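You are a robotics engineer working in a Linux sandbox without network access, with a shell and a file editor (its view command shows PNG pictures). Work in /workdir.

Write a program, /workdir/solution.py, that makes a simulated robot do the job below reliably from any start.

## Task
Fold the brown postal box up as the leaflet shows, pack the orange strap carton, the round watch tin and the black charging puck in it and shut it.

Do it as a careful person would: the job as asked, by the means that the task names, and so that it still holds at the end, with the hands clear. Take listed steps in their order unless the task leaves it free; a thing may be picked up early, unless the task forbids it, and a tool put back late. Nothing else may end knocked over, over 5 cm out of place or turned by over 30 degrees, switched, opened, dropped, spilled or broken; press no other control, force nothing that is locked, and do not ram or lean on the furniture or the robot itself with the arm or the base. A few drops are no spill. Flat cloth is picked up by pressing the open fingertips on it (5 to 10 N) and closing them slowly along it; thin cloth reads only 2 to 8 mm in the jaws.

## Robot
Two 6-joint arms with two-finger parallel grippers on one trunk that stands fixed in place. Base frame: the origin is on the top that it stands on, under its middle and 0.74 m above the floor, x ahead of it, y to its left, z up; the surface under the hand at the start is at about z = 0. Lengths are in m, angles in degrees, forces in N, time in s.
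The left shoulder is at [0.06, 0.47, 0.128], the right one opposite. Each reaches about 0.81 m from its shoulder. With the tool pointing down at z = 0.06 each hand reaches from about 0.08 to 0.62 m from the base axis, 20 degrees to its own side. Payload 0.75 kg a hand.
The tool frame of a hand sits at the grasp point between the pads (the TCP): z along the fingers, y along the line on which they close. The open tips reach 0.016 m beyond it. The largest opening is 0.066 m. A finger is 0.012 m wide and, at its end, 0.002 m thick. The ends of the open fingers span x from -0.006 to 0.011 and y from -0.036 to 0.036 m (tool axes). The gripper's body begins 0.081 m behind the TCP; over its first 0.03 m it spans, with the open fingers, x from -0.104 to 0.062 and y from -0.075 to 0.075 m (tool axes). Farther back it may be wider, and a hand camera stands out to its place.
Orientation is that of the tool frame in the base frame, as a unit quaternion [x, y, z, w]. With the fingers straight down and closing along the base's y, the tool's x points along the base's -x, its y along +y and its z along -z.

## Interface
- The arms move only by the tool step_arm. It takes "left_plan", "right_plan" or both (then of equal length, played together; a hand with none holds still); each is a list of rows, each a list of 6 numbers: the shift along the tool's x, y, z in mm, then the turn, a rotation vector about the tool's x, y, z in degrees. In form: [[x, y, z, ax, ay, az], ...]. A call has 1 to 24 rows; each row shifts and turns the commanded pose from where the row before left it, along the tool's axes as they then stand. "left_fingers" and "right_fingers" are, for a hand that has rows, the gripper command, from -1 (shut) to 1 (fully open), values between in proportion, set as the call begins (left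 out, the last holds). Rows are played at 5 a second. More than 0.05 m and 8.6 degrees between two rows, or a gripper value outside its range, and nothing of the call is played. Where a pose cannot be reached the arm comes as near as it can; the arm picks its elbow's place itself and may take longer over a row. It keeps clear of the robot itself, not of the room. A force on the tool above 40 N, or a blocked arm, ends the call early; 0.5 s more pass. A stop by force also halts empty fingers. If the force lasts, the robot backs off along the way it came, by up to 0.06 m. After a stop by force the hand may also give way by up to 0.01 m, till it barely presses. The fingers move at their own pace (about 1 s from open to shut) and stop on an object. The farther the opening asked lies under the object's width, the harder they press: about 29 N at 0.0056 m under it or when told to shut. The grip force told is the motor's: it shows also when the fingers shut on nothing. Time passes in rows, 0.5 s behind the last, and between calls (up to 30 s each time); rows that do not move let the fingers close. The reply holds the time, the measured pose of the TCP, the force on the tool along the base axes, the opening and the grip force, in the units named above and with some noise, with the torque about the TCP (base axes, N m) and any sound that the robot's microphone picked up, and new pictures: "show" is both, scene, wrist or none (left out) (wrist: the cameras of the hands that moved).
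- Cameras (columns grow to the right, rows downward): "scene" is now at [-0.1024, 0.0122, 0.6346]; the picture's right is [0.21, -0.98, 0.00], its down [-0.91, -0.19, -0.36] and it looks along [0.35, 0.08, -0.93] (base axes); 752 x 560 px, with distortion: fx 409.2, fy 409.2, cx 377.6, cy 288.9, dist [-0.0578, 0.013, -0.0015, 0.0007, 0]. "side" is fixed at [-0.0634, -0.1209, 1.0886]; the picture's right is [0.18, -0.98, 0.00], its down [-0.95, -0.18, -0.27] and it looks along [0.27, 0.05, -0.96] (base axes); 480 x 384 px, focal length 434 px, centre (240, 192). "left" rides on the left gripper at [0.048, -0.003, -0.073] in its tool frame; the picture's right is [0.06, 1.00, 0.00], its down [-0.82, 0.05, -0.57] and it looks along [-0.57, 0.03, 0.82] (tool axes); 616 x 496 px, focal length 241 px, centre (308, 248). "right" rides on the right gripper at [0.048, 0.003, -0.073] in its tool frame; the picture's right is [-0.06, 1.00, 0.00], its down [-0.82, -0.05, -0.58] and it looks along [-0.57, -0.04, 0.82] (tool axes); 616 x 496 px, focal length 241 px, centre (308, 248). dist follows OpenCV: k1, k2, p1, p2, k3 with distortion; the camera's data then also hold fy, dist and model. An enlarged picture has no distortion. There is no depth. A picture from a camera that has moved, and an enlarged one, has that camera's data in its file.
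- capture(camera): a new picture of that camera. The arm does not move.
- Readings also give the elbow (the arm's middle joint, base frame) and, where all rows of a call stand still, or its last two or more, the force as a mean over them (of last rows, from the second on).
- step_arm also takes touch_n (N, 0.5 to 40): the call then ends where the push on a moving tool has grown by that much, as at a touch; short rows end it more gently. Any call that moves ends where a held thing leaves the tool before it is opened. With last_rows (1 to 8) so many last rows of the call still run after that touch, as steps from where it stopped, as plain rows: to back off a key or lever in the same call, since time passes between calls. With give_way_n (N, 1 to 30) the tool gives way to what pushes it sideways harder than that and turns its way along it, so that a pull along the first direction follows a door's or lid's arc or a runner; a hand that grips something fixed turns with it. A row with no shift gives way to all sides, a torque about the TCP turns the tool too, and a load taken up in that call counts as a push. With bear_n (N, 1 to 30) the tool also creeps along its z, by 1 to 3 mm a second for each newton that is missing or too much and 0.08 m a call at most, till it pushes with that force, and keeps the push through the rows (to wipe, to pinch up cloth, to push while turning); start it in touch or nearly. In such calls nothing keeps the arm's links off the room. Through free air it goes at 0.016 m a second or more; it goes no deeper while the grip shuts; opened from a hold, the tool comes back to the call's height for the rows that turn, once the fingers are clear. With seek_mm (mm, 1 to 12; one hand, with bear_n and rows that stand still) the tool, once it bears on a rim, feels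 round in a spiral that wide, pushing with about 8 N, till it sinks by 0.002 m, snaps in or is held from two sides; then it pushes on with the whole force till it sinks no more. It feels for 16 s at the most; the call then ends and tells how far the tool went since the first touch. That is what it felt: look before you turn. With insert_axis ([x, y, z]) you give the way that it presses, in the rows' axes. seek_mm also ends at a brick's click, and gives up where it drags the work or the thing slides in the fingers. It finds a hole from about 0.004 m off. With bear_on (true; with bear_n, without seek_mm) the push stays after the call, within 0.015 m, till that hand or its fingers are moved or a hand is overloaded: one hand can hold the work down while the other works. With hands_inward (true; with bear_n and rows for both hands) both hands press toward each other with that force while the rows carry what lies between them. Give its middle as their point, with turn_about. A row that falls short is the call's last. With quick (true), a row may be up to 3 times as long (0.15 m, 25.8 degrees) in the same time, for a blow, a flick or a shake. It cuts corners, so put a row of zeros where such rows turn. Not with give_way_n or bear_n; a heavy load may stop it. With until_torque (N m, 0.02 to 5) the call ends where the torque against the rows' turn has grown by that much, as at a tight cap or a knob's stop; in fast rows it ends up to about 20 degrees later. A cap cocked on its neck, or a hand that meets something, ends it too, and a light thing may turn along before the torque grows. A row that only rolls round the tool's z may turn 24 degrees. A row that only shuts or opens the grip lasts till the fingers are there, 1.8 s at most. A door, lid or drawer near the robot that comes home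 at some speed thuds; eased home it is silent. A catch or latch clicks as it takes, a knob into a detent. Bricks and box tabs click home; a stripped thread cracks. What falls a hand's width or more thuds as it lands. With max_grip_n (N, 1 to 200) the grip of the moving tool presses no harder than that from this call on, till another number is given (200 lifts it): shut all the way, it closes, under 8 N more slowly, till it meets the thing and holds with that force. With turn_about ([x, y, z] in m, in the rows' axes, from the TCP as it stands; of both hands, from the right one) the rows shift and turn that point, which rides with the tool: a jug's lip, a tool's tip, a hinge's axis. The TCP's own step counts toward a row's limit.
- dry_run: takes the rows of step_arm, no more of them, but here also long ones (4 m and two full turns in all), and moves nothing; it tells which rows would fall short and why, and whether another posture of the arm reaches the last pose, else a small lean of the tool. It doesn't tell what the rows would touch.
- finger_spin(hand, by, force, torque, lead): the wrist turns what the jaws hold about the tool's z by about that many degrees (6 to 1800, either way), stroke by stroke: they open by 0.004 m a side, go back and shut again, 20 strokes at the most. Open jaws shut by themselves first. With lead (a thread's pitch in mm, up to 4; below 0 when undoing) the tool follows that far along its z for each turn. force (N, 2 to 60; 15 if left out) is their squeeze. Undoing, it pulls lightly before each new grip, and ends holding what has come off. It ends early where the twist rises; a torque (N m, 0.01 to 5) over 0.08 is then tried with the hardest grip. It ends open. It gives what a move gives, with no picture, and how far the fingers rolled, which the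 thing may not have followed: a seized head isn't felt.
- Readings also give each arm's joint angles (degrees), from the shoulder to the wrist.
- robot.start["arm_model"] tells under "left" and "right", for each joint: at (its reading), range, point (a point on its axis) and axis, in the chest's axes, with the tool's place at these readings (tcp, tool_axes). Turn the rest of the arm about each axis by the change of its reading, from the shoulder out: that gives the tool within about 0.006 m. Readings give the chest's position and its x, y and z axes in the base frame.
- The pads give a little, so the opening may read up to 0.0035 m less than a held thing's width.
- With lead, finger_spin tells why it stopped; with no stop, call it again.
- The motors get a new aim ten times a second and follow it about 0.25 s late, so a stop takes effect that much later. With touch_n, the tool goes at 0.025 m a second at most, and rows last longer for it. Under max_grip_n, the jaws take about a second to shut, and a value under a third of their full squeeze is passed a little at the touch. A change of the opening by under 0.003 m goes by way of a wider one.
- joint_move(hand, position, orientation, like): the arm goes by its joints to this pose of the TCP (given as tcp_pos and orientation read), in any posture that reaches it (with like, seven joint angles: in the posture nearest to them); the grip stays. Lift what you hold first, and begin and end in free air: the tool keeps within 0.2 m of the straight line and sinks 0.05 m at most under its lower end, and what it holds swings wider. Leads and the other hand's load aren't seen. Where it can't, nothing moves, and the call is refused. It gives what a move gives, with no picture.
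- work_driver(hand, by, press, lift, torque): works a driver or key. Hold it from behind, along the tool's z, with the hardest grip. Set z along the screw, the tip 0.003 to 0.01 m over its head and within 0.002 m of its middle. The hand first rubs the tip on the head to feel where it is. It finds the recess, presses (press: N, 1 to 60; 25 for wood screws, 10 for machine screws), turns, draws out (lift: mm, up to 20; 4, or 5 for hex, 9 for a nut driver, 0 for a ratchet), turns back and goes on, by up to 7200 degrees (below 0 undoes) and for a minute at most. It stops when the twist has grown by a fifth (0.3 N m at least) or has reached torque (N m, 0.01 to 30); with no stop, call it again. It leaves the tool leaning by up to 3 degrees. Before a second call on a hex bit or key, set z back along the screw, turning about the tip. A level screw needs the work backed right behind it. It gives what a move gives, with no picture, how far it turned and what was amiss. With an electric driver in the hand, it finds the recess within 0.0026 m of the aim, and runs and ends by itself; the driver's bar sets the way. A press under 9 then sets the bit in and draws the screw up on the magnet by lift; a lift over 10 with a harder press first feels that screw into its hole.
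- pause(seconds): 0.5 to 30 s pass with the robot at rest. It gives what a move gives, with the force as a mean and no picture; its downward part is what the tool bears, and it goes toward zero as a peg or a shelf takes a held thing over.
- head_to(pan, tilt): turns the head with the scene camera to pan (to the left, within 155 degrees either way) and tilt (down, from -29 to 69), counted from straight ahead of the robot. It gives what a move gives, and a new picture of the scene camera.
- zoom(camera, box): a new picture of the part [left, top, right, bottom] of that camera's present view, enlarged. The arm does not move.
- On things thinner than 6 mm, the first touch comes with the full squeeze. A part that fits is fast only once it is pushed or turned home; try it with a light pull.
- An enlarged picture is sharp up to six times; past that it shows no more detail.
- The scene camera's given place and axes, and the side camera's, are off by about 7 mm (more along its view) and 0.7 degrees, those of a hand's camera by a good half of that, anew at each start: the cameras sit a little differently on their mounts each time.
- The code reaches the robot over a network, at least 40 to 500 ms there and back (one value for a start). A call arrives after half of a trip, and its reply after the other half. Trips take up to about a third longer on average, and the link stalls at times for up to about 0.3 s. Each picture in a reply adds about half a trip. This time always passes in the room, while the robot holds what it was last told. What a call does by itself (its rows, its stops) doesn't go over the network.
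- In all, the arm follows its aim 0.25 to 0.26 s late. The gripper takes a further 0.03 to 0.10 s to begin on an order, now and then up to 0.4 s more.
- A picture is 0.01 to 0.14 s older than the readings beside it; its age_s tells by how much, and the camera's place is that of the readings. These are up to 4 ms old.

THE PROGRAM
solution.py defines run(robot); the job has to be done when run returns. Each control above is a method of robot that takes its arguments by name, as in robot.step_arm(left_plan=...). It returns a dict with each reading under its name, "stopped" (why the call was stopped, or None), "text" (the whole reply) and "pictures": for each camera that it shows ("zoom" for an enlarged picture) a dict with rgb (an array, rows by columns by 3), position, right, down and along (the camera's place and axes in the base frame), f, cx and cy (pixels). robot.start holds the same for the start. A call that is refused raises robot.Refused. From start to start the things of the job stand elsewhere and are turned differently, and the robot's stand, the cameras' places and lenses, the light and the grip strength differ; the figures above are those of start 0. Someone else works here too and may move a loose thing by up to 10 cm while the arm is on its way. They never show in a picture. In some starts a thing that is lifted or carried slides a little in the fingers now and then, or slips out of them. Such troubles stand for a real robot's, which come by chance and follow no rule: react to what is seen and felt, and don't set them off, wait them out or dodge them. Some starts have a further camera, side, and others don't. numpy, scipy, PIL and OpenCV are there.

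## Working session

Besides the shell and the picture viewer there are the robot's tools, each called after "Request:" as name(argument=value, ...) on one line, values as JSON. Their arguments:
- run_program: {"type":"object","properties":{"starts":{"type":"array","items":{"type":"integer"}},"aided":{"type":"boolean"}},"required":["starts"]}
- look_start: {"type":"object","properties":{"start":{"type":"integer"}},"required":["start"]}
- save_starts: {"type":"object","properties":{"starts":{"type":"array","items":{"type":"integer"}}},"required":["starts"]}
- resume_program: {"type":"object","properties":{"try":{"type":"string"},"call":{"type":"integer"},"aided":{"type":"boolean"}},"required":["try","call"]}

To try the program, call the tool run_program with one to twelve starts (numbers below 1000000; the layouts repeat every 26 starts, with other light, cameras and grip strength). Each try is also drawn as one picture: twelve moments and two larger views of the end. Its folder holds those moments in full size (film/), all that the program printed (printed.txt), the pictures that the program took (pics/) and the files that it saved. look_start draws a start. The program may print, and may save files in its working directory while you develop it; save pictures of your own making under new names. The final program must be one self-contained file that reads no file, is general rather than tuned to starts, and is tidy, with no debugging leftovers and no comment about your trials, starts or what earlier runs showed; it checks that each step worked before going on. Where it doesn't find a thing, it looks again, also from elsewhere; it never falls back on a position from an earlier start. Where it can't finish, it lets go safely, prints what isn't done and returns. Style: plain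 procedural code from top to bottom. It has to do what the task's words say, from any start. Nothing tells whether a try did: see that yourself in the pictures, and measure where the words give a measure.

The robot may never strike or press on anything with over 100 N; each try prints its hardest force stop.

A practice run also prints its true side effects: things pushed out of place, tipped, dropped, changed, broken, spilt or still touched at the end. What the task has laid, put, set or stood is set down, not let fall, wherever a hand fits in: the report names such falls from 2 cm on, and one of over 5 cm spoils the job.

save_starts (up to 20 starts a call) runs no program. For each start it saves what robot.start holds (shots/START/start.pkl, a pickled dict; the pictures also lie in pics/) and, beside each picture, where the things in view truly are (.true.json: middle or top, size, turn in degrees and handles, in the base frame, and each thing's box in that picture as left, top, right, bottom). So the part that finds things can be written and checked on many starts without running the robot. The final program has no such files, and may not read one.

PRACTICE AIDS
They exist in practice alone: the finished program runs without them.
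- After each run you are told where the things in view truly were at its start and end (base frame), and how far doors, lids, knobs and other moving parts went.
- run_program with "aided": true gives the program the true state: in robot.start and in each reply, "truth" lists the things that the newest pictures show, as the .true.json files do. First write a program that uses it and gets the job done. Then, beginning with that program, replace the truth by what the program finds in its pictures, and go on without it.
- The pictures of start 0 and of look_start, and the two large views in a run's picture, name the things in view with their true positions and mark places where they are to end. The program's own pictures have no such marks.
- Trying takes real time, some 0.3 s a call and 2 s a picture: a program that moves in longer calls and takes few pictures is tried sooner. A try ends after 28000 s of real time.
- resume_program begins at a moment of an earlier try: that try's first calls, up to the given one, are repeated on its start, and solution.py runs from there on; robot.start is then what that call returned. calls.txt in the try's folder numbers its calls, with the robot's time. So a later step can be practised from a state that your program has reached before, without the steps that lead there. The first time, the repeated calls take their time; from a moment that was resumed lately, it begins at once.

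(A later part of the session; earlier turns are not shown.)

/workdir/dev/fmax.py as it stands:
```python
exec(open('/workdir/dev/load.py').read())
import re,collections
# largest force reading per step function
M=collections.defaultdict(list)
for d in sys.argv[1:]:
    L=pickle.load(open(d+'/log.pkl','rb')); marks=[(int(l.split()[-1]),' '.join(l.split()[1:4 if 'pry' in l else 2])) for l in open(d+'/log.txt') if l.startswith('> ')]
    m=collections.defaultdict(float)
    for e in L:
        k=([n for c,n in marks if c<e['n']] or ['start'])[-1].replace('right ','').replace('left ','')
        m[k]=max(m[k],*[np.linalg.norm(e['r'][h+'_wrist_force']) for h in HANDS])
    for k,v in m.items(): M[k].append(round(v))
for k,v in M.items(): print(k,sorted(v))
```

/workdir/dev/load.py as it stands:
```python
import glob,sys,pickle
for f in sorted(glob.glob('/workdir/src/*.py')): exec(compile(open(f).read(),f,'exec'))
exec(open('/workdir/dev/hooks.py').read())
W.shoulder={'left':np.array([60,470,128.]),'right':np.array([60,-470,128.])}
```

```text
truly, parts that move: brown postal box left lid wing turns from 90 (shut) to 0 (open) degrees: 0 at the start, 0 to 151.7 on the way, 89.5 at the end; brown postal box lid flap turns from 90 (shut) to 0 (open) degrees: 0 at the start, -43.9 to 117.9 on the way, 88.1 at the end; brown postal box inner wall turns from 90 (shut) to 0 (open) degrees: 0 at the start, -0.3 to 109.7 on the way, 87 at the end; brown postal box lid turns from 90 (shut) to 0 (open) degrees: 0 at the start, -10.1 to 91.3 on the way, 91.3 at the end; brown postal box left back ear turns from 90 (shut) to 0 (open) degrees: 0 at the start, -5.7 to 147.5 on the way, 89.4 at the end; brown postal box wall top turns from 90 (shut) to 0 (open) degrees: -0 at the start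, -0.3 to 100.1 on the way, 92.1 at the end; brown postal box left front ear turns from 90 (shut) to 0 (open) degrees: -0 at the start, -5.6 to 147.3 on the way, 89.6 at the end; brown postal box front wall turns from 90 (shut) to 0 (open) degrees: -0 at the start, -0.2 to 91.1 on the way, 89.4 at the end
== mark 10 call 509 t 1113.5

start 57: the program ran to its end; ended at 1053 s after 503 calls; force stops 1, the hardest at 40 N; side effects: none; picture: runs/063_start57/film.png
truly, at the start (base frame, m): brown postal box middle [0.157, -0.07, 0.002], turned -170.0 degrees; orange strap carton middle [0.264, 0.309, 0.013], turned -156.0 degrees; brown postal box inside top [0.158, -0.071, 0.003], turned -170.0 degrees; round watch tin middle [0.291, 0.238, 0.014], turned -159.0 degrees; black charging puck middle [0.238, 0.376, 0.013], turned -159.0 degrees; brown postal box left front ear middle [0.25, 0.045, 0.002], turned to -0.0 degrees (shut 90.0, open 0.0); brown postal box left side middle [0.267, -0.051, 0.002], turned to 0.0 degrees (shut 90.0, open 0.0); postal box leaflet middle [0.442, -0.115, 0.133], turned -75.0 degrees; brown postal box front wall middle [0.141, 0.025, 0.002], turned to -0.0 degrees (shut 90.0, open 0.0); brown postal box left back ear middle [0.282, -0.145, 0.002], turned to 0.0 degrees (shut 90.0, open 0.0); brown postal box wall top middle [0.137, 0.052, 0.002], turned to -0.0 degrees (shut 90.0, open 0.0); brown postal box inner wall middle [0.132, 0.078, 0.002], turned to 0.0 degrees (shut 90.0, open 0.0); brown postal box back wall middle [0.173, -0.164, 0.002], turned to -0.0 degrees (shut 90.0, open 0.0); goods tray middle [0.264, 0.309, 0.006], turned -159.0 degrees; brown postal box left lid wing middle [0.288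, -0.24, 0.002], turned to 0.0 degrees (shut 90.0, open 0.0); brown postal box right front ear middle [0.032, 0.008, 0.002], turned to -0.0 degrees (shut 90.0, open 0.0)
truly, at the end (base frame, m): brown postal box middle [0.161, 0.023, 0.002], turned 177.0 degrees; orange strap carton middle [0.155, 0.023, 0.012], turned 87.0 degrees; brown postal box inside top [0.161, 0.021, 0.003], turned 177.0 degrees; round watch tin middle [0.201, 0.007, 0.013], turned -106.0 degrees; black charging puck middle [0.111, 0.011, 0.012], turned -107.0 degrees; goods tray middle [0.264, 0.309, 0.006], turned -159.0 degrees; brown postal box lid flap middle [0.155, -0.085, 0.178], turned to 70.6 degrees (shut 90.0, open 0.0); brown postal box left lid wing middle [0.237, -0.079, 0.109], turned to 90.4 degrees (shut 90.0, open 0.0); brown postal box lid middle [0.154, -0.091, 0.103], turned to 31.8 degrees (shut 90.0, open 0.0); brown postal box wall top middle [0.165, 0.092, 0.05], turned to 87.7 degrees (shut 90.0, open 0.0); brown postal box left front ear middle [0.223, 0.088, 0.026], turned to 89.6 degrees (shut 90.0, open 0.0); brown postal box front wall middle [0.165, 0.095, 0.026], turned to 89.4 degrees (shut 90.0, open 0.0); brown postal box inner wall middle [0.165, 0.088, 0.026], turned to 91.4 degrees (shut 90.0, open 0.0); postal box leaflet middle [0.458, -0.112, 0.133], turned -79.0 degrees; brown postal box right lid wing middle [0.074, -0.069, 0.109], turned to 90.5 degrees (shut 90.0, open 0.0); brown postal box right front ear middle [0.108, 0.095, 0.026], turned to 89.6 degrees (shut 90.0, open 0.0)
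truly, parts that move: brown postal box left front ear turns from 90 (shut) to 0 (open) degrees: -0 at the start, -7.4 to 146.8 on the way, 89.6 at the end; brown postal box left side turns from 90 (shut) to 0 (open) degrees: 0 at the start, 0 to 139.8 on the way, 89 at the end; brown postal box front wall turns from 90 (shut) to 0 (open) degrees: -0 at the start, -0.3 to 91.1 on the way, 89.4 at the end; brown postal box left back ear turns from 90 (shut) to 0 (open) degrees: 0 at the start, -7.6 to 147.1 on the way, 88.8 at the end; brown postal box wall top turns from 90 (shut) to 0 (open) degrees: -0 at the start, -0.4 to 91.1 on the way, 87.7 at the end; brown postal box inner wall turns from 90 (shut) to 0 (open) degrees: 0 at the start, -0.5 to 105.9 on the way, 91.4 at the end; brown postal box back wall turns from 90 (shut) to 0 (open) degrees: -0 at the start, -3.1 to 90.7 on the way, 79.4 at the end; brown postal box left lid wing turns from 90 (shut) to 0 (open) degrees: 0 at the start, 0 to 152.6 on the way, 90.4 at the end
   # end

start 58: the program ran to its end; ended at 1228 s after 558 calls; force stops 1, the hardest at 40 N; side effects: none; picture: runs/063_start58/film.png
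truly, at the start (base frame, m): brown postal box middle [0.168, 0.054, 0.002], turned 2.0 degrees; orange strap carton middle [0.158, -0.253, 0.013], turned -116.0 degrees; brown postal box inside top [0.168, 0.056, 0.003], turned 2.0 degrees; round watch tin middle [0.224, -0.29, 0.014], turned -119.0 degrees; black charging puck middle [0.095, -0.218, 0.013], turned -119.0 degrees; goods tray middle [0.158, -0.253, 0.006], turned -119.0 degrees; brown postal box right lid wing middle [0.26, 0.247, 0.002], turned to 0.0 degrees (shut 90.0, open 0.0); brown postal box lid flap middle [0.157, 0.326, 0.002], turned to 0.0 degrees (shut 90.0, open 0.0); brown postal box inner wall middle [0.174, -0.096, 0.002], turned to 0.0 degrees (shut 90.0, open 0.0); brown postal box right front ear middle [0.282, -0.039, 0.002], turned to -0.0 degrees (shut 90.0, open 0.0); brown postal box wall top middle [0.172, -0.069, 0.002], turned to -0.0 degrees (shut 90.0, open 0.0); brown postal box lid middle [0.16, 0.24, 0.002], turned to 0.0 degrees (shut 90.0, open 0.0); brown postal box front wall middle [0.171, -0.042, 0.002], turned to -0.0 degrees (shut 90.0, open 0.0); brown postal box right back ear middle [0.274, 0.154, 0.002], turned to 0.0 degrees (shut 90.0, open 0.0)
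truly, at the end (base frame, m): brown postal box middle [0.155, -0.015, 0.002], turned 1.0 degrees; orange strap carton middle [0.148, -0.015, 0.012], turned -89.0 degrees; brown postal box inside top [0.155, -0.013, 0.003], turned 1.0 degrees; round watch tin middle [0.199, -0.003, 0.013], turned -154.0 degrees; black charging puck middle [0.11, -0.004, 0.012], turned -154.0 degrees; goods tray middle [0.158, -0.253, 0.006], turned -119.0 degrees; brown postal box wall top middle [0.156, -0.084, 0.05], turned to 84.5 degrees (shut 90.0, open 0.0); brown postal box right front ear middle [0.214, -0.083, 0.026], turned to 89.6 degrees (shut 90.0, open 0.0); brown postal box front wall middle [0.156, -0.087, 0.026], turned to 89.4 degrees (shut 90.0, open 0.0); brown postal box inner wall middle [0.156, -0.08, 0.027], turned to 94.6 degrees (shut 90.0, open 0.0); brown postal box lid flap middle [0.156, -0.075, 0.027], turned to 86.1 degrees (shut 90.0, open 0.0); brown postal box left front ear middle [0.099, -0.084, 0.026], turned to 89.6 degrees (shut 90.0, open 0.0); brown postal box right back ear middle [0.214, 0.054, 0.026], turned to 89.4 degrees (shut 90.0, open 0.0); brown postal box back wall middle [0.154, 0.058, 0.026], turned to 87.4 degrees (shut 90.0, open 0.0); brown postal box left back ear middle [0.095, 0.053, 0.026], turned to 89.4 degrees (shut 90.0, open 0.0); brown postal box right side middle [0.242, -0.014, 0.026], turned to 89.4 degrees (shut 90.0, open 0.0)
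truly, parts that move: brown postal box right lid wing turns from 90 (shut) to 0 (open) degrees: 0 at the start, 0 to 150.6 on the way, 88.4 at the end; brown postal box lid flap turns from 90 (shut) to 0 (open) degrees: 0 at the start, -45.4 to 119 on the way, 86.1 at the end; brown postal box inner wall turns from 90 (shut) to 0 (open) degrees: 0 at the start, -0.6 to 111.5 on the way, 94.6 at the end; brown postal box right front ear turns from 90 (shut) to 0 (open) degrees: -0 at the start, -5 to 146.6 on the way, 89.6 at the end; brown postal box wall top turns from 90 (shut) to 0 (open) degrees: -0 at the start, -0.3 to 88.7 on the way, 84.5 at the end; brown postal box lid turns from 90 (shut) to 0 (open) degrees: 0 at the start, -8.6 to 93.6 on the way, 93.6 at the end; brown postal box front wall turns from 90 (shut) to 0 (open) degrees: -0 at the start, -0.3 to 90.1 on the way, 89.4 at the end; brown postal box right back ear turns from 90 (shut) to 0 (open) degrees: 0 at the start, -5.2 to 147 on the way, 89.4 at the end
== mark 10 call 558 t 1227.8

start 59: the program ran to its end; ended at 1126 s after 507 calls; force stops 0; side effects: none; picture: runs/063_start59/film.png
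truly, at the start (base frame, m): brown postal box middle [0.182, -0.056, 0.002], turned 172.0 degrees; orange strap carton middle [0.235, 0.269, 0.013], turned -170.0 degrees; brown postal box inside top [0.182, -0.058, 0.003], turned 172.0 degrees; round watch tin middle [0.244, 0.194, 0.014], turned -173.0 degrees; black charging puck middle [0.226, 0.341, 0.013], turned -173.0 degrees; brown postal box left front ear middle [0.304, 0.026, 0.002], turned to -0.0 degrees (shut 90.0, open 0.0); brown postal box left side middle [0.292, -0.071, 0.002], turned to 0.0 degrees (shut 90.0, open 0.0); brown postal box front wall middle [0.195, 0.039, 0.002], turned to -0.0 degrees (shut 90.0, open 0.0); brown postal box wall top middle [0.198, 0.066, 0.002], turned to -0.0 degrees (shut 90.0, open 0.0); brown postal box inner wall middle [0.202, 0.093, 0.002], turned to 0.0 degrees (shut 90.0, open 0.0); postal box leaflet middle [0.442, -0.12, 0.133], turned -84.0 degrees; brown postal box left back ear middle [0.279, -0.165, 0.002], turned to 0.0 degrees (shut 90.0, open 0.0); brown postal box back wall middle [0.169, -0.151, 0.002], turned to -0.0 degrees (shut 90.0, open 0.0); brown postal box right front ear middle [0.085, 0.055, 0.002], turned to -0.0 degrees (shut 90.0, open 0.0); brown postal box right side middle [0.072, -0.042, 0.002], turned to 0.0 degrees (shut 90.0, open 0.0); goods tray middle [0.235, 0.269, 0.006], turned -173.0 degrees
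truly, at the end (base frame, m): brown postal box middle [0.153, 0.018, 0.002], turned 180.0 degrees; orange strap carton middle [0.148, 0.017, 0.012], turned 90.0 degrees; brown postal box inside top [0.153, 0.016, 0.003], turned 180.0 degrees; round watch tin middle [0.193, 0.005, 0.013], turned -118.0 degrees; black charging puck middle [0.105, 0.004, 0.012], turned -118.0 degrees; goods tray middle [0.235, 0.269, 0.006], turned -173.0 degrees; postal box leaflet middle [0.442, -0.12, 0.133], turned -84.0 degrees; brown postal box wall top middle [0.153, 0.087, 0.05], turned to 88.5 degrees (shut 90.0, open 0.0); brown postal box left front ear middle [0.211, 0.086, 0.026], turned to 89.6 degrees (shut 90.0, open 0.0); brown postal box front wall middle [0.153, 0.09, 0.026], turned to 89.4 degrees (shut 90.0, open 0.0); brown postal box inner wall middle [0.153, 0.083, 0.026], turned to 90.7 degrees (shut 90.0, open 0.0); brown postal box lid flap middle [0.153, 0.078, 0.028], turned to 86.4 degrees (shut 90.0, open 0.0); brown postal box right front ear middle [0.096, 0.087, 0.025], turned to 89.6 degrees (shut 90.0, open 0.0); brown postal box left back ear middle [0.213, -0.051, 0.026], turned to 89.4 degrees (shut 90.0, open 0.0); brown postal box back wall middle [0.153, -0.055, 0.026], turned to 87.4 degrees (shut 90.0, open 0.0); brown postal box right back ear middle [0.093, -0.05, 0.025], turned to 89.4 degrees (shut 90.0, open 0.0)
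truly, parts that move: brown postal box left front ear turns from 90 (shut) to 0 (open) degrees: -0 at the start, -5.7 to 146.4 on the way, 89.6 at the end; brown postal box left side turns from 90 (shut) to 0 (open) degrees: 0 at the start, 0 to 138.6 on the way, 89.5 at the end; brown postal box front wall turns from 90 (shut) to 0 (open) degrees: -0 at the start, -0.2 to 90.5 on the way, 89.4 at the end; brown postal box wall top turns from 90 (shut) to 0 (open) degrees: -0 at the start, -0.3 to 99.8 on the way, 88.5 at the end; brown postal box inner wall turns from 90 (shut) to 0 (open) degrees: 0 at the start, -0.3 to 110.1 on the way, 90.7 at the end; brown postal box left back ear turns from 90 (shut) to 0 (open) degrees: 0 at the start, -5.9 to 146.9 on the way, 89.4 at the end; brown postal box back wall turns from 90 (shut) to 0 (open) degrees: -0 at the start, -1.8 to 90.5 on the way, 87.4 at the end; brown postal box right front ear turns from 90 (shut) to 0 (open) degrees: -0 at the start, -4.5 to 148 on the way, 89.6 at the end
== mark 10 call 507 t 1125.4

start 60: the program ran to its end; ended at 1289 s after 587 calls; force stops 1, the hardest at 46 N; side effects: none; picture: runs/063_start60/film.png
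truly, at the start (base frame, m): brown postal box middle [0.214, -0.1, 0.002], turned -165.0 degrees; orange strap carton middle [0.236, 0.317, 0.013], turned -174.0 degrees; brown postal box inside top [0.214, -0.101, 0.003], turned -165.0 degrees; round watch tin middle [0.24, 0.241, 0.014], turned -177.0 degrees; black charging puck middle [0.232, 0.389, 0.013], turned -177.0 degrees; brown postal box left front ear middle [0.295, 0.023, 0.002], turned to -0.0 degrees (shut 90.0, open 0.0); brown postal box left side middle [0.321, -0.071, 0.002], turned to 0.0 degrees (shut 90.0, open 0.0); brown postal box front wall middle [0.189, -0.007, 0.002], turned to -0.0 degrees (shut 90.0, open 0.0); brown postal box wall top middle [0.182, 0.019, 0.002], turned to -0.0 degrees (shut 90.0, open 0.0); postal box leaflet middle [0.489, -0.015, 0.133], turned -99.0 degrees; brown postal box inner wall middle [0.174, 0.045, 0.002], turned to 0.0 degrees (shut 90.0, open 0.0); brown postal box left back ear middle [0.345, -0.163, 0.002], turned to 0.0 degrees (shut 90.0, open 0.0); brown postal box back wall middle [0.239, -0.192, 0.002], turned to -0.0 degrees (shut 90.0, open 0.0); brown postal box right front ear middle [0.082, -0.035, 0.002], turned to -0.0 degrees (shut 90.0, open 0.0); brown postal box right side middle [0.107, -0.129, 0.002], turned to 0.0 degrees (shut 90.0, open 0.0); brown postal box left lid wing middle [0.36, -0.256, 0.002], turned to 0.0 degrees (shut 90.0, open 0.0)
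truly, at the end (base frame, m): brown postal box middle [0.153, 0.008, 0.002], turned -179.0 degrees; orange strap carton middle [0.149, 0.008, 0.012], turned 91.0 degrees; brown postal box inside top [0.153, 0.007, 0.003], turned -179.0 degrees; round watch tin middle [0.195, -0.003, 0.013], turned -121.0 degrees; black charging puck middle [0.107, -0.004, 0.012], turned -121.0 degrees; goods tray middle [0.236, 0.317, 0.006], turned -177.0 degrees; brown postal box wall top middle [0.152, 0.077, 0.05], turned to 83.3 degrees (shut 90.0, open 0.0); brown postal box left front ear middle [0.209, 0.078, 0.026], turned to 89.6 degrees (shut 90.0, open 0.0); brown postal box front wall middle [0.152, 0.08, 0.026], turned to 89.4 degrees (shut 90.0, open 0.0); brown postal box inner wall middle [0.152, 0.073, 0.027], turned to 95.8 degrees (shut 90.0, open 0.0); brown postal box lid flap middle [0.152, 0.069, 0.029], turned to 89.3 degrees (shut 90.0, open 0.0); brown postal box left back ear middle [0.214, -0.059, 0.026], turned to 89.5 degrees (shut 90.0, open 0.0); brown postal box back wall middle [0.154, -0.064, 0.026], turned to 89.6 degrees (shut 90.0, open 0.0); brown postal box right front ear middle [0.094, 0.076, 0.026], turned to 89.6 degrees (shut 90.0, open 0.0); brown postal box right back ear middle [0.094, -0.061, 0.026], turned to 89.7 degrees (shut 90.0, open 0.0); brown postal box left lid wing middle [0.235, 0.007, 0.031], turned to 89.8 degrees (shut 90.0, open 0.0)
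truly, parts that move: brown postal box left front ear turns from 90 (shut) to 0 (open) degrees: -0 at the start, -5.5 to 147.4 on the way, 89.6 at the end; brown postal box left side turns from 90 (shut) to 0 (open) degrees: 0 at the start, 0 to 138.5 on the way, 89.1 at the end; brown postal box front wall turns from 90 (shut) to 0 (open) degrees: -0 at the start, -0.2 to 91.2 on the way, 89.4 at the end; brown postal box wall top turns from 90 (shut) to 0 (open) degrees: -0 at the start, -0.4 to 98.8 on the way, 83.3 at the end; brown postal box inner wall turns from 90 (shut) to 0 (open) degrees: 0 at the start, -0.5 to 100.3 on the way, 95.8 at the end; brown postal box left back ear turns from 90 (shut) to 0 (open) degrees: 0 at the start, -5.7 to 147.2 on the way, 89.5 at the end; brown postal box back wall turns from 90 (shut) to 0 (open) degrees: -0 at the start, -2.2 to 90.6 on the way, 89.6 at the end; brown postal box right front ear turns from 90 (shut) to 0 (open) degrees: -0 at the start, -4.5 to 147.3 on the way, 89.6 at the end
== mark 10 call 587 t 1288.8

start 61: the program ran to its end; ended at 1176 s after 502 calls; force stops 0; side effects: none; picture: runs/063_start61/film.png
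truly, at the start (base frame, m): brown postal box middle [0.167, -0.087, 0.002], turned -170.0 degrees; orange strap carton middle [0.207, 0.292, 0.013], turned 88.0 degrees; brown postal box inside top [0.168, -0.089, 0.003], turned -170.0 degrees; round watch tin middle [0.131, 0.299, 0.014], turned 85.0 degrees; black charging puck middle [0.279, 0.286, 0.013], turned 85.0 degrees; brown postal box lid flap middle [0.214, -0.355, 0.002], turned to 0.0 degrees (shut 90.0, open 0.0); brown postal box left lid wing middle [0.298, -0.256, 0.002], turned to 0.0 degrees (shut 90.0, open 0.0); brown postal box lid middle [0.199, -0.27, 0.002], turned to 0.0 degrees (shut 90.0, open 0.0); brown postal box left back ear middle [0.292, -0.162, 0.002], turned to 0.0 degrees (shut 90.0, open 0.0); goods tray middle [0.207, 0.292, 0.006], turned 85.0 degrees; brown postal box right lid wing middle [0.101, -0.29, 0.002], turned to 0.0 degrees (shut 90.0, open 0.0); brown postal box back wall middle [0.184, -0.181, 0.002], turned to -0.0 degrees (shut 90.0, open 0.0); postal box leaflet middle [0.479, -0.045, 0.133], turned -74.0 degrees
truly, at the end (base frame, m): brown postal box middle [0.152, 0.017, 0.002], turned -180.0 degrees; orange strap carton middle [0.146, 0.018, 0.012], turned 90.0 degrees; brown postal box inside top [0.152, 0.016, 0.003], turned -180.0 degrees; round watch tin middle [0.195, 0.005, 0.013], turned 141.0 degrees; black charging puck middle [0.105, 0.006, 0.012], turned 140.0 degrees; goods tray middle [0.207, 0.292, 0.006], turned 85.0 degrees; brown postal box wall top middle [0.152, 0.086, 0.05], turned to 86.4 degrees (shut 90.0, open 0.0); brown postal box left front ear middle [0.21, 0.086, 0.026], turned to 89.6 degrees (shut 90.0, open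 0.0); brown postal box front wall middle [0.152, 0.089, 0.026], turned to 89.4 degrees (shut 90.0, open 0.0); brown postal box inner wall middle [0.152, 0.082, 0.026], turned to 92.7 degrees (shut 90.0, open 0.0); brown postal box lid flap middle [0.152, 0.078, 0.031], turned to 87.2 degrees (shut 90.0, open 0.0); brown postal box right front ear middle [0.095, 0.086, 0.026], turned to 89.6 degrees (shut 90.0, open 0.0); brown postal box left back ear middle [0.212, -0.051, 0.026], turned to 89.4 degrees (shut 90.0, open 0.0); brown postal box back wall middle [0.153, -0.055, 0.026], turned to 87.3 degrees (shut 90.0, open 0.0); brown postal box right back ear middle [0.093, -0.051, 0.025], turned to 89.4 degrees (shut 90.0, open 0.0); brown postal box left side middle [0.239, 0.018, 0.026], turned to 89.5 degrees (shut 90.0, open 0.0)
truly, parts that move: brown postal box lid flap turns from 90 (shut) to 0 (open) degrees: 0 at the start, -44.9 to 119 on the way, 87.2 at the end; brown postal box left lid wing turns from 90 (shut) to 0 (open) degrees: 0 at the start, 0 to 151.4 on the way, 89.8 at the end; brown postal box lid turns from 90 (shut) to 0 (open) degrees: 0 at the start, -7.9 to 92.4 on the way, 92.4 at the end; brown postal box left back ear turns from 90 (shut) to 0 (open) degrees: 0 at the start, -5.5 to 146.7 on the way, 89.4 at the end; brown postal box right lid wing turns from 90 (shut) to 0 (open) degrees: 0 at the start, 0 to 150.4 on the way, 89.2 at the end; brown postal box back wall turns from 90 (shut) to 0 (open) degrees: -0 at the start, -1.4 to 90.6 on the way, 87.3 at the end; brown postal box right back ear turns from 90 (shut) to 0 (open) degrees: 0 at the start, -5 to 147.6 on the way, 89.4 at the end; brown postal box left side turns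 from 90 (shut) to 0 (open) degrees: 0 at the start, 0 to 138.4 on the way, 89.5 at the end
== mark 10 call 502 t 1175.7

start 62: the program ran to its end; ended at 1180 s after 542 calls; force stops 0; side effects: none; picture: runs/063_start62/film.png
truly, at the start (base frame, m): brown postal box middle [0.17, -0.081, 0.002], turned 174.0 degrees; orange strap carton middle [0.146, 0.276, 0.013], turned -53.0 degrees; brown postal box inside top [0.17, -0.082, 0.003], turned 174.0 degrees; round watch tin middle [0.209, 0.318, 0.014], turned -56.0 degrees; black charging puck middle [0.086, 0.235, 0.013], turned -56.0 degrees; brown postal box left lid wing middle [0.251, -0.279, 0.002], turned to 0.0 degrees (shut 90.0, open 0.0); brown postal box lid flap middle [0.143, -0.352, 0.002], turned to 0.0 degrees (shut 90.0, open 0.0); goods tray middle [0.146, 0.276, 0.006], turned -56.0 degrees; brown postal box left back ear middle [0.27, -0.186, 0.002], turned to 0.0 degrees (shut 90.0, open 0.0); brown postal box lid middle [0.152, -0.266, 0.002], turned to 0.0 degrees (shut 90.0, open 0.0); postal box leaflet middle [0.408, -0.066, 0.133], turned -90.0 degrees; brown postal box back wall middle [0.161, -0.176, 0.002], turned to -0.0 degrees (shut 90.0, open 0.0); brown postal box left side middle [0.28, -0.092, 0.002], turned to 0.0 degrees (shut 90.0, open 0.0); brown postal box right lid wing middle [0.052, -0.259, 0.002], turned to 0.0 degrees (shut 90.0, open 0.0)
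truly, at the end (base frame, m): brown postal box middle [0.155, 0.013, 0.002], turned 179.0 degrees; orange strap carton middle [0.15, 0.013, 0.012], turned -91.0 degrees; brown postal box inside top [0.155, 0.011, 0.003], turned 179.0 degrees; round watch tin middle [0.2, -0.001, 0.013], turned 5.0 degrees; black charging puck middle [0.108, 0.001, 0.012], turned 0.0 degrees; goods tray middle [0.146, 0.276, 0.006], turned -56.0 degrees; brown postal box wall top middle [0.156, 0.081, 0.05], turned to 86.7 degrees (shut 90.0, open 0.0); brown postal box left front ear middle [0.214, 0.08, 0.026], turned to 89.6 degrees (shut 90.0, open 0.0); brown postal box front wall middle [0.156, 0.084, 0.026], turned to 89.4 degrees (shut 90.0, open 0.0); brown postal box inner wall middle [0.156, 0.077, 0.026], turned to 92.4 degrees (shut 90.0, open 0.0); brown postal box lid flap middle [0.156, 0.073, 0.026], turned to 85.6 degrees (shut 90.0, open 0.0); brown postal box right front ear middle [0.099, 0.082, 0.026], turned to 89.6 degrees (shut 90.0, open 0.0); brown postal box left back ear middle [0.213, -0.057, 0.026], turned to 89.4 degrees (shut 90.0, open 0.0); brown postal box back wall middle [0.154, -0.06, 0.026], turned to 87.5 degrees (shut 90.0, open 0.0); postal box leaflet middle [0.415, -0.063, 0.133], turned -90.0 degrees; brown postal box right back ear middle [0.094, -0.055, 0.025], turned to 89.4 degrees (shut 90.0, open 0.0)
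truly, parts that move: brown postal box left lid wing turns from 90 (shut) to 0 (open) degrees: 0 at the start, 0 to 152.3 on the way, 90.1 at the end; brown postal box lid flap turns from 90 (shut) to 0 (open) degrees: 0 at the start, -45 to 118.8 on the way, 85.6 at the end; brown postal box left back ear turns from 90 (shut) to 0 (open) degrees: 0 at the start, -6.7 to 147.2 on the way, 89.4 at the end; brown postal box lid turns from 90 (shut) to 0 (open) degrees: 0 at the start, -9.3 to 94.1 on the way, 94.1 at the end; brown postal box back wall turns from 90 (shut) to 0 (open) degrees: -0 at the start, -0.9 to 90.6 on the way, 87.5 at the end; brown postal box left side turns from 90 (shut) to 0 (open) degrees: 0 at the start, 0 to 139.3 on the way, 89.6 at the end; brown postal box right lid wing turns from 90 (shut) to 0 (open) degrees: 0 at the start, -0.5 to 150 on the way, 88.8 at the end; brown postal box right back ear turns from 90 (shut) to 0 (open) degrees: 0 at the start, -4.9 to 147 on the way, 89.4 at the end
== mark 10 call 542 t 1180.2

start 63: the program ran to its end; ended at 1241 s after 509 calls; force stops 0; side effects: none; picture: runs/063_start63/film.png
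truly, at the start (base frame, m): brown postal box middle [0.205, -0.108, 0.002], turned 177.0 degrees; orange strap carton middle [0.149, 0.258, 0.013], turned 110.0 degrees; brown postal box inside top [0.205, -0.109, 0.003], turned 177.0 degrees; round watch tin middle [0.076, 0.236, 0.014], turned 107.0 degrees; black charging puck middle [0.217, 0.28, 0.013], turned 107.0 degrees; brown postal box left front ear middle [0.321, -0.017, 0.002], turned to -0.0 degrees (shut 90.0, open 0.0); brown postal box wall top middle [0.212, 0.015, 0.002], turned to -0.0 degrees (shut 90.0, open 0.0); brown postal box front wall middle [0.211, -0.012, 0.002], turned to -0.0 degrees (shut 90.0, open 0.0); brown postal box inner wall middle [0.214, 0.042, 0.002], turned to 0.0 degrees (shut 90.0, open 0.0); postal box leaflet middle [0.481, -0.04, 0.133], turned -95.0 degrees; brown postal box left side middle [0.316, -0.114, 0.002], turned to 0.0 degrees (shut 90.0, open 0.0); brown postal box right front ear middle [0.1, -0.004, 0.002], turned to -0.0 degrees (shut 90.0, open 0.0); brown postal box left back ear middle [0.31, -0.209, 0.002], turned to 0.0 degrees (shut 90.0, open 0.0); brown postal box right side middle [0.095, -0.101, 0.002], turned to 0.0 degrees (shut 90.0, open 0.0); brown postal box back wall middle [0.2, -0.203, 0.002], turned to -0.0 degrees (shut 90.0, open 0.0); brown postal box right back ear middle [0.089, -0.196, 0.002], turned to 0.0 degrees (shut 90.0, open 0.0)
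truly, at the end (base frame, m): brown postal box middle [0.155, 0.014, 0.002], turned -179.0 degrees; orange strap carton middle [0.149, 0.01, 0.012], turned 91.0 degrees; brown postal box inside top [0.155, 0.012, 0.003], turned -179.0 degrees; round watch tin middle [0.198, 0.001, 0.013], turned 163.0 degrees; black charging puck middle [0.108, 0.0, 0.012], turned 162.0 degrees; goods tray middle [0.149, 0.258, 0.006], turned 107.0 degrees; brown postal box wall top middle [0.154, 0.082, 0.05], turned to 88.9 degrees (shut 90.0, open 0.0); brown postal box left front ear middle [0.212, 0.083, 0.026], turned to 89.6 degrees (shut 90.0, open 0.0); brown postal box front wall middle [0.154, 0.085, 0.026], turned to 89.4 degrees (shut 90.0, open 0.0); brown postal box lid flap middle [0.154, 0.074, 0.033], turned to 88.0 degrees (shut 90.0, open 0.0); brown postal box inner wall middle [0.154, 0.078, 0.026], turned to 90.2 degrees (shut 90.0, open 0.0); brown postal box right front ear middle [0.097, 0.081, 0.026], turned to 89.6 degrees (shut 90.0, open 0.0); brown postal box left back ear middle [0.216, -0.054, 0.026], turned to 89.4 degrees (shut 90.0, open 0.0); brown postal box back wall middle [0.156, -0.059, 0.026], turned to 87.2 degrees (shut 90.0, open 0.0); brown postal box right back ear middle [0.096, -0.056, 0.026], turned to 89.4 degrees (shut 90.0, open 0.0); brown postal box left lid wing middle [0.237, 0.011, 0.033], turned to 89.9 degrees (shut 90.0, open 0.0)
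truly, parts that move: brown postal box left front ear turns from 90 (shut) to 0 (open) degrees: -0 at the start, -5.2 to 147.4 on the way, 89.6 at the end; brown postal box wall top turns from 90 (shut) to 0 (open) degrees: -0 at the start, -0.3 to 103.5 on the way, 88.9 at the end; brown postal box front wall turns from 90 (shut) to 0 (open) degrees: -0 at the start, -0.2 to 90.2 on the way, 89.4 at the end; brown postal box inner wall turns from 90 (shut) to 0 (open) degrees: 0 at the start, -0.2 to 108.1 on the way, 90.2 at the end; brown postal box left side turns from 90 (shut) to 0 (open) degrees: 0 at the start, 0 to 138.3 on the way, 89.5 at the end; brown postal box right front ear turns from 90 (shut) to 0 (open) degrees: -0 at the start, -4.8 to 147.6 on the way, 89.6 at the end; brown postal box left back ear turns from 90 (shut) to 0 (open) degrees: 0 at the start, -5.4 to 146.8 on the way, 89.4 at the end; brown postal box right side turns from 90 (shut) to 0 (open) degrees: 0 at the start, 0 to 138 on the way, 89.7 at the end
== mark 10 call 509 t 1241.1

start 65: the program ran to its end; ended at 1269 s after 508 calls; force stops 0; side effects: none; picture: runs/063_start65/film.png
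truly, at the start (base frame, m): brown postal box middle [0.183, -0.071, 0.002], turned 157.0 degrees; orange strap carton middle [0.164, 0.262, 0.013], turned 138.0 degrees; brown postal box inside top [0.182, -0.072, 0.003], turned 157.0 degrees; round watch tin middle [0.11, 0.208, 0.014], turned 135.0 degrees; black charging puck middle [0.215, 0.313, 0.013], turned 135.0 degrees; brown postal box left lid wing middle [0.199, -0.284, 0.002], turned to 0.0 degrees (shut 90.0, open 0.0); goods tray middle [0.164, 0.262, 0.006], turned 135.0 degrees; brown postal box left back ear middle [0.246, -0.202, 0.002], turned to 0.0 degrees (shut 90.0, open 0.0); brown postal box lid flap middle [0.074, -0.321, 0.002], turned to 0.0 degrees (shut 90.0, open 0.0); brown postal box lid middle [0.108, -0.242, 0.002], turned to 0.0 degrees (shut 90.0, open 0.0); brown postal box left side middle [0.284, -0.115, 0.002], turned to 0.0 degrees (shut 90.0, open 0.0); postal box leaflet middle [0.461, 0.019, 0.133], turned -98.0 degrees; brown postal box inner wall middle [0.242, 0.067, 0.002], turned to 0.0 degrees (shut 90.0, open 0.0); brown postal box back wall middle [0.144, -0.159, 0.002], turned to -0.0 degrees (shut 90.0, open 0.0); brown postal box wall top middle [0.232, 0.042, 0.002], turned to -0.0 degrees (shut 90.0, open 0.0)
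truly, at the end (base frame, m): brown postal box middle [0.149, 0.014, 0.002], turned 180.0 degrees; orange strap carton middle [0.145, 0.015, 0.012], turned 90.0 degrees; brown postal box inside top [0.149, 0.013, 0.003], turned 180.0 degrees; round watch tin middle [0.191, 0.001, 0.013], turned -170.0 degrees; black charging puck middle [0.104, 0.002, 0.012], turned -170.0 degrees; goods tray middle [0.164, 0.262, 0.006], turned 135.0 degrees; brown postal box wall top middle [0.15, 0.083, 0.05], turned to 87.6 degrees (shut 90.0, open 0.0); brown postal box left front ear middle [0.207, 0.082, 0.026], turned to 89.6 degrees (shut 90.0, open 0.0); brown postal box front wall middle [0.15, 0.086, 0.026], turned to 89.4 degrees (shut 90.0, open 0.0); brown postal box inner wall middle [0.15, 0.079, 0.026], turned to 91.6 degrees (shut 90.0, open 0.0); brown postal box lid flap middle [0.15, 0.075, 0.033], turned to 87.9 degrees (shut 90.0, open 0.0); brown postal box right front ear middle [0.093, 0.083, 0.025], turned to 89.6 degrees (shut 90.0, open 0.0); brown postal box left back ear middle [0.208, -0.055, 0.026], turned to 89.4 degrees (shut 90.0, open 0.0); brown postal box back wall middle [0.149, -0.058, 0.026], turned to 87.3 degrees (shut 90.0, open 0.0); brown postal box right back ear middle [0.09, -0.054, 0.025], turned to 89.4 degrees (shut 90.0, open 0.0); brown postal box left lid wing middle [0.232, 0.01, 0.033], turned to 89.0 degrees (shut 90.0, open 0.0)
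truly, parts that move: brown postal box left lid wing turns from 90 (shut) to 0 (open) degrees: 0 at the start, 0 to 150.1 on the way, 89 at the end; brown postal box left back ear turns from 90 (shut) to 0 (open) degrees: 0 at the start, -5.3 to 146.7 on the way, 89.4 at the end; brown postal box lid flap turns from 90 (shut) to 0 (open) degrees: 0 at the start, -44.9 to 117.7 on the way, 87.9 at the end; brown postal box lid turns from 90 (shut) to 0 (open) degrees: 0 at the start, -9.5 to 91.5 on the way, 91.5 at the end; brown postal box left side turns from 90 (shut) to 0 (open) degrees: 0 at the start, 0 to 138.2 on the way, 89.9 at the end; brown postal box inner wall turns from 90 (shut) to 0 (open) degrees: 0 at the start, -0.3 to 104.3 on the way, 91.6 at the end; brown postal box back wall turns from 90 (shut) to 0 (open) degrees: -0 at the start, -2 to 90.6 on the way, 87.3 at the end; brown postal box wall top turns from 90 (shut) to 0 (open) degrees: -0 at the start, -0.3 to 92.1 on the way, 87.6 at the end
== mark 10 call 508 t 1269.1

start 66: the program ran to its end; ended at 1260 s after 550 calls; force stops 0; side effects: none; picture: runs/063_start66/film.png
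truly, at the start (base frame, m): brown postal box middle [0.169, -0.034, 0.002], turned -161.0 degrees; orange strap carton middle [0.24, 0.313, 0.013], turned 104.0 degrees; brown postal box inside top [0.169, -0.035, 0.003], turned -161.0 degrees; round watch tin middle [0.165, 0.299, 0.014], turned 101.0 degrees; black charging puck middle [0.31, 0.326, 0.013], turned 101.0 degrees; goods tray middle [0.24, 0.313, 0.006], turned 101.0 degrees; brown postal box lid flap middle [0.255, -0.292, 0.002], turned to 0.0 degrees (shut 90.0, open 0.0); brown postal box left lid wing middle [0.324, -0.181, 0.002], turned to 0.0 degrees (shut 90.0, open 0.0); brown postal box lid middle [0.228, -0.21, 0.002], turned to 0.0 degrees (shut 90.0, open 0.0); brown postal box left front ear middle [0.242, 0.094, 0.002], turned to -0.0 degrees (shut 90.0, open 0.0); brown postal box right lid wing middle [0.134, -0.245, 0.002], turned to 0.0 degrees (shut 90.0, open 0.0); brown postal box inner wall middle [0.121, 0.109, 0.002], turned to 0.0 degrees (shut 90.0, open 0.0); brown postal box wall top middle [0.129, 0.083, 0.002], turned to -0.0 degrees (shut 90.0, open 0.0); brown postal box front wall middle [0.138, 0.057, 0.002], turned to -0.0 degrees (shut 90.0, open 0.0); brown postal box left back ear middle [0.304, -0.089, 0.002], turned to 0.0 degrees (shut 90.0, open 0.0); brown postal box back wall middle [0.199, -0.124, 0.002], turned to -0.0 degrees (shut 90.0, open 0.0)
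truly, at the end (base frame, m): brown postal box middle [0.151, 0.015, 0.002], turned 180.0 degrees; orange strap carton middle [0.145, 0.016, 0.012], turned 90.0 degrees; brown postal box inside top [0.151, 0.014, 0.003], turned 180.0 degrees; round watch tin middle [0.193, 0.002, 0.013], turned 156.0 degrees; black charging puck middle [0.104, 0.004, 0.012], turned 155.0 degrees; goods tray middle [0.24, 0.313, 0.006], turned 101.0 degrees; brown postal box wall top middle [0.151, 0.084, 0.05], turned to 87.6 degrees (shut 90.0, open 0.0); brown postal box left front ear middle [0.208, 0.084, 0.026], turned to 89.6 degrees (shut 90.0, open 0.0); brown postal box front wall middle [0.151, 0.087, 0.026], turned to 89.4 degrees (shut 90.0, open 0.0); brown postal box inner wall middle [0.151, 0.08, 0.026], turned to 91.6 degrees (shut 90.0, open 0.0); brown postal box lid flap middle [0.151, 0.076, 0.03], turned to 86.9 degrees (shut 90.0, open 0.0); brown postal box left back ear middle [0.21, -0.053, 0.026], turned to 89.4 degrees (shut 90.0, open 0.0); brown postal box right front ear middle [0.094, 0.084, 0.025], turned to 89.6 degrees (shut 90.0, open 0.0); brown postal box back wall middle [0.15, -0.057, 0.026], turned to 87.4 degrees (shut 90.0, open 0.0); brown postal box right back ear middle [0.091, -0.053, 0.025], turned to 89.4 degrees (shut 90.0, open 0.0); brown postal box left side middle [0.237, 0.015, 0.026], turned to 89.7 degrees (shut 90.0, open 0.0)
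truly, parts that move: brown postal box lid flap turns from 90 (shut) to 0 (open) degrees: 0 at the start, -44.3 to 119 on the way, 86.9 at the end; brown postal box left lid wing turns from 90 (shut) to 0 (open) degrees: 0 at the start, 0 to 151.4 on the way, 89.7 at the end; brown postal box lid turns from 90 (shut) to 0 (open) degrees: 0 at the start, -6.9 to 92.7 on the way, 92.7 at the end; brown postal box left front ear turns from 90 (shut) to 0 (open) degrees: -0 at the start, -4.9 to 147.3 on the way, 89.6 at the end; brown postal box right lid wing turns from 90 (shut) to 0 (open) degrees: 0 at the start, 0 to 151.1 on the way, 89.6 at the end; brown postal box inner wall turns from 90 (shut) to 0 (open) degrees: 0 at the start, -0.4 to 110.5 on the way, 91.6 at the end; brown postal box wall top turns from 90 (shut) to 0 (open) degrees: -0 at the start, -0.3 to 101 on the way, 87.6 at the end; brown postal box front wall turns from 90 (shut) to 0 (open) degrees: -0 at the start, -0.3 to 91.1 on the way, 89.4 at the end
== mark 10 call 550 t 1259.5
```

```bash
cd /workdir; cp solution.py bak/sol_063_dev.py; grep -H 'STOP\|REACH' runs/063_start*/log.txt | grep -v 'held thing' | sed 's/stopped in row//; s/the force on the tool passed its limit//' | cut -c10-190; echo; tail -22 runs/063_start57/log.txt | cut -c1-220; echo; tail -14 runs/063_start60/log.txt | cut -c1-200; grep -H 'again' runs/063_start*/log.txt | cut -c10-130; python3 dev/fmax.py runs/063_start*
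```

```text
start52/log.txt:   STOP call 96 t 185.9  6 (left hand):  at 40 N (the readings slide_box:791 < step:1392 < bring:1370
start57/log.txt:   STOP call 492 t 1037.2  3 (right hand):  at 40 N (the reading shut_lid:1351 < g:1637 < step:1460
start58/log.txt:   STOP call 78 t 153.3  5 (left hand):  at 40 N (the readings slide_box:791 < step:1392 < bring:1370
start60/log.txt:   STOP call 356 t 768.9  2 (right hand):  at 46 N (the reading pry_up:857 < g:1637 < lift_edge:1439

> pack strap carton call 406
LOOK t890 152,11,180 mv 0,0,-0 sh 0.78  
  locate strap carton 0.97 254 308 25
LOOK t929 153,10,180 mv -1,0,-0 sh 0.81  
> pack watch tin call 430
LOOK t929 153,10,180 mv -0,-0,0 sh 0.80  
  locate watch tin 0.87 283 237 0
LOOK t962 153,10,179 mv 0,-0,-1 sh 0.54  
> pack charging puck call 450
LOOK t962 153,10,179 mv -0,-0,-0 sh 0.56  
  locate charging puck 0.95 227 374 0
LOOK t997 153,11,179 mv 0,-1,-0 sh 0.52  
LOOK t997 153,11,179 mv 0,0,0 sh 0.50  
== mark 9 call 474 t 1003.8
> carry_box 20 call 474
> shut_lid call 474
   STOP call 492 t 1037.2 stopped in row 3 (right hand): the force on the tool passed its limit at 40 N (the reading shut_lid:1351 < g:1637 < step:1460
Letting go to try again: the arm was stopped in row 3 (right hand): the force on the tool passed its limit at 40 N (the readings are from after the stop); the commanded pose is now the measured one
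> let_go call 492
LOOK t1047 153,11,179 mv 0,0,0 sh 0.22 B=26 lid=3 
EXC Failed('the box does not look as it should') look:728 < look:1572 < bring:1374 < shut_box:1461 < do:1473 < steps:1632
   # end 

> pack watch tin call 516
LOOK t1141 154,11,181 mv -0,0,-0 sh 0.74  
  locate watch tin 0.88 242 241 0
LOOK t1178 154,10,181 mv 0,1,-0 sh 0.76  
> pack charging puck call 536
LOOK t1178 154,10,181 mv 0,-0,-0 sh 0.76  
  locate charging puck 0.96 234 390 0
LOOK t1215 153,8,181 mv 0,2,0 sh 0.56  
LOOK t1215 153,8,181 mv 0,-0,-0 sh 0.59  
== mark 9 call 558 t 1222.6
> carry_box 20 call 558
> shut_lid call 558
LOOK t1286 153,8,181 mv -0,-0,0 sh 0.82 B=90 lid=93 
== mark 10 call 587 t 1288.8
start52/log.txt:Letting go to try again: the arm was stopped in row 6 (left hand): the force on the tool passed its limit
start53/log.txt:   STOP call 238 t 484.1 stopped in row 2 (left hand): the held thing left the tool; the commanded pose i
start57/log.txt:   STOP call 236 t 480.6 stopped in row 6 (left hand): the held thing left the tool; the commanded pose i
start57/log.txt:Letting go to try again: the arm was stopped in row 3 (right hand): the force on the tool passed its limi
start58/log.txt:Letting go to try again: the arm was stopped in row 5 (left hand): the force on the tool passed its limit
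start58/log.txt:   STOP call 240 t 517.4 stopped in row 4 (right hand): the held thing left the tool; the commanded pose 
start58/log.txt:   STOP call 242 t 521.7 stopped in row 2 (right hand): the held thing left the tool; the commanded pose 
start58/log.txt:   STOP call 246 t 530.7 stopped in row 6 (right hand): the held thing left the tool; the commanded pose 
start58/log.txt:   STOP call 278 t 593.9 stopped in row 4 (right hand): the held thing left the tool; the commanded pose 
start58/log.txt:   STOP call 280 t 599.3 stopped in row 6 (right hand): the held thing left the tool; the commanded pose 
start60/log.txt:   STOP call 278 t 598.5 stopped in row 4 (left hand): the held thing left the tool; the commanded pose i
start60/log.txt:   STOP call 280 t 603.6 stopped in row 6 (left hand): the held thing left the tool; the commanded pose i
start60/log.txt:   STOP call 284 t 614.2 stopped in row 8 (left hand): the held thing left the tool; the commanded pose i
start60/log.txt:Letting go to try again: the arm was stopped in row 2 (right hand): the force on the tool passed its limi
start62/log.txt:Packing the strap carton again: the strap carton has been moved
start63/log.txt:Letting go to try again: the arm was stopped in row 5 (right hand): the held thing left the tool; the com
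start65/log.txt:   STOP call 239 t 586.5 stopped in row 6 (left hand): the held thing left the tool; the commanded pose i
start66/log.txt:   STOP call 277 t 617.8 stopped in row 6 (left hand): the held thing left the tool; the commanded pose i
start [20, 21, 21, 21, 22, 22, 22, 23, 25, 26, 28, 30]
pry_up ('side', [30, 30, 30, 32, 32, 32, 34, 34, 35, 36, 36, 36]
crease [17, 18, 22, 22, 23, 23, 24, 24, 24, 24, 24, 25]
let_go [5, 7, 11, 12, 24, 27]
twist_ear [20, 20, 20, 21, 21, 21, 21, 21, 21, 21, 22, 23]
pry_up inner [30, 31, 31, 31, 32, 32, 32, 33, 33, 33, 35, 36]
raise_front [18, 19, 19, 20, 20, 20, 20, 20, 21, 21, 22, 24]
curl_top [24, 25, 26, 26, 26, 27, 27, 27, 27, 27, 27, 27]
roll_in [20, 20, 21, 21, 21, 22, 23, 23, 23, 24, 24, 25]
seat_tabs [19, 23, 24, 24, 25, 25, 26, 26, 27, 28, 29, 29]
carry_box [17, 17, 18, 18, 19, 19, 20, 20, 21, 21, 21, 22]
pry_up flap [22, 28, 30, 30, 30, 31, 31, 31, 32, 32, 33, 37]
raise_back [19, 20, 21, 21, 21, 21, 22, 22, 22, 23, 23, 23]
twist_wing [20, 21, 21, 21, 21, 22, 22, 22, 22, 22, 23, 23]
twist_flap [20, 20, 20, 20, 20, 20, 21, 21, 22, 22, 22, 22]
pack [12, 14, 14, 14, 14, 15, 15, 15, 15, 16, 16, 16]
shut_lid [18, 19, 21, 21, 21, 21, 21, 22, 22, 22, 22, 31]
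```

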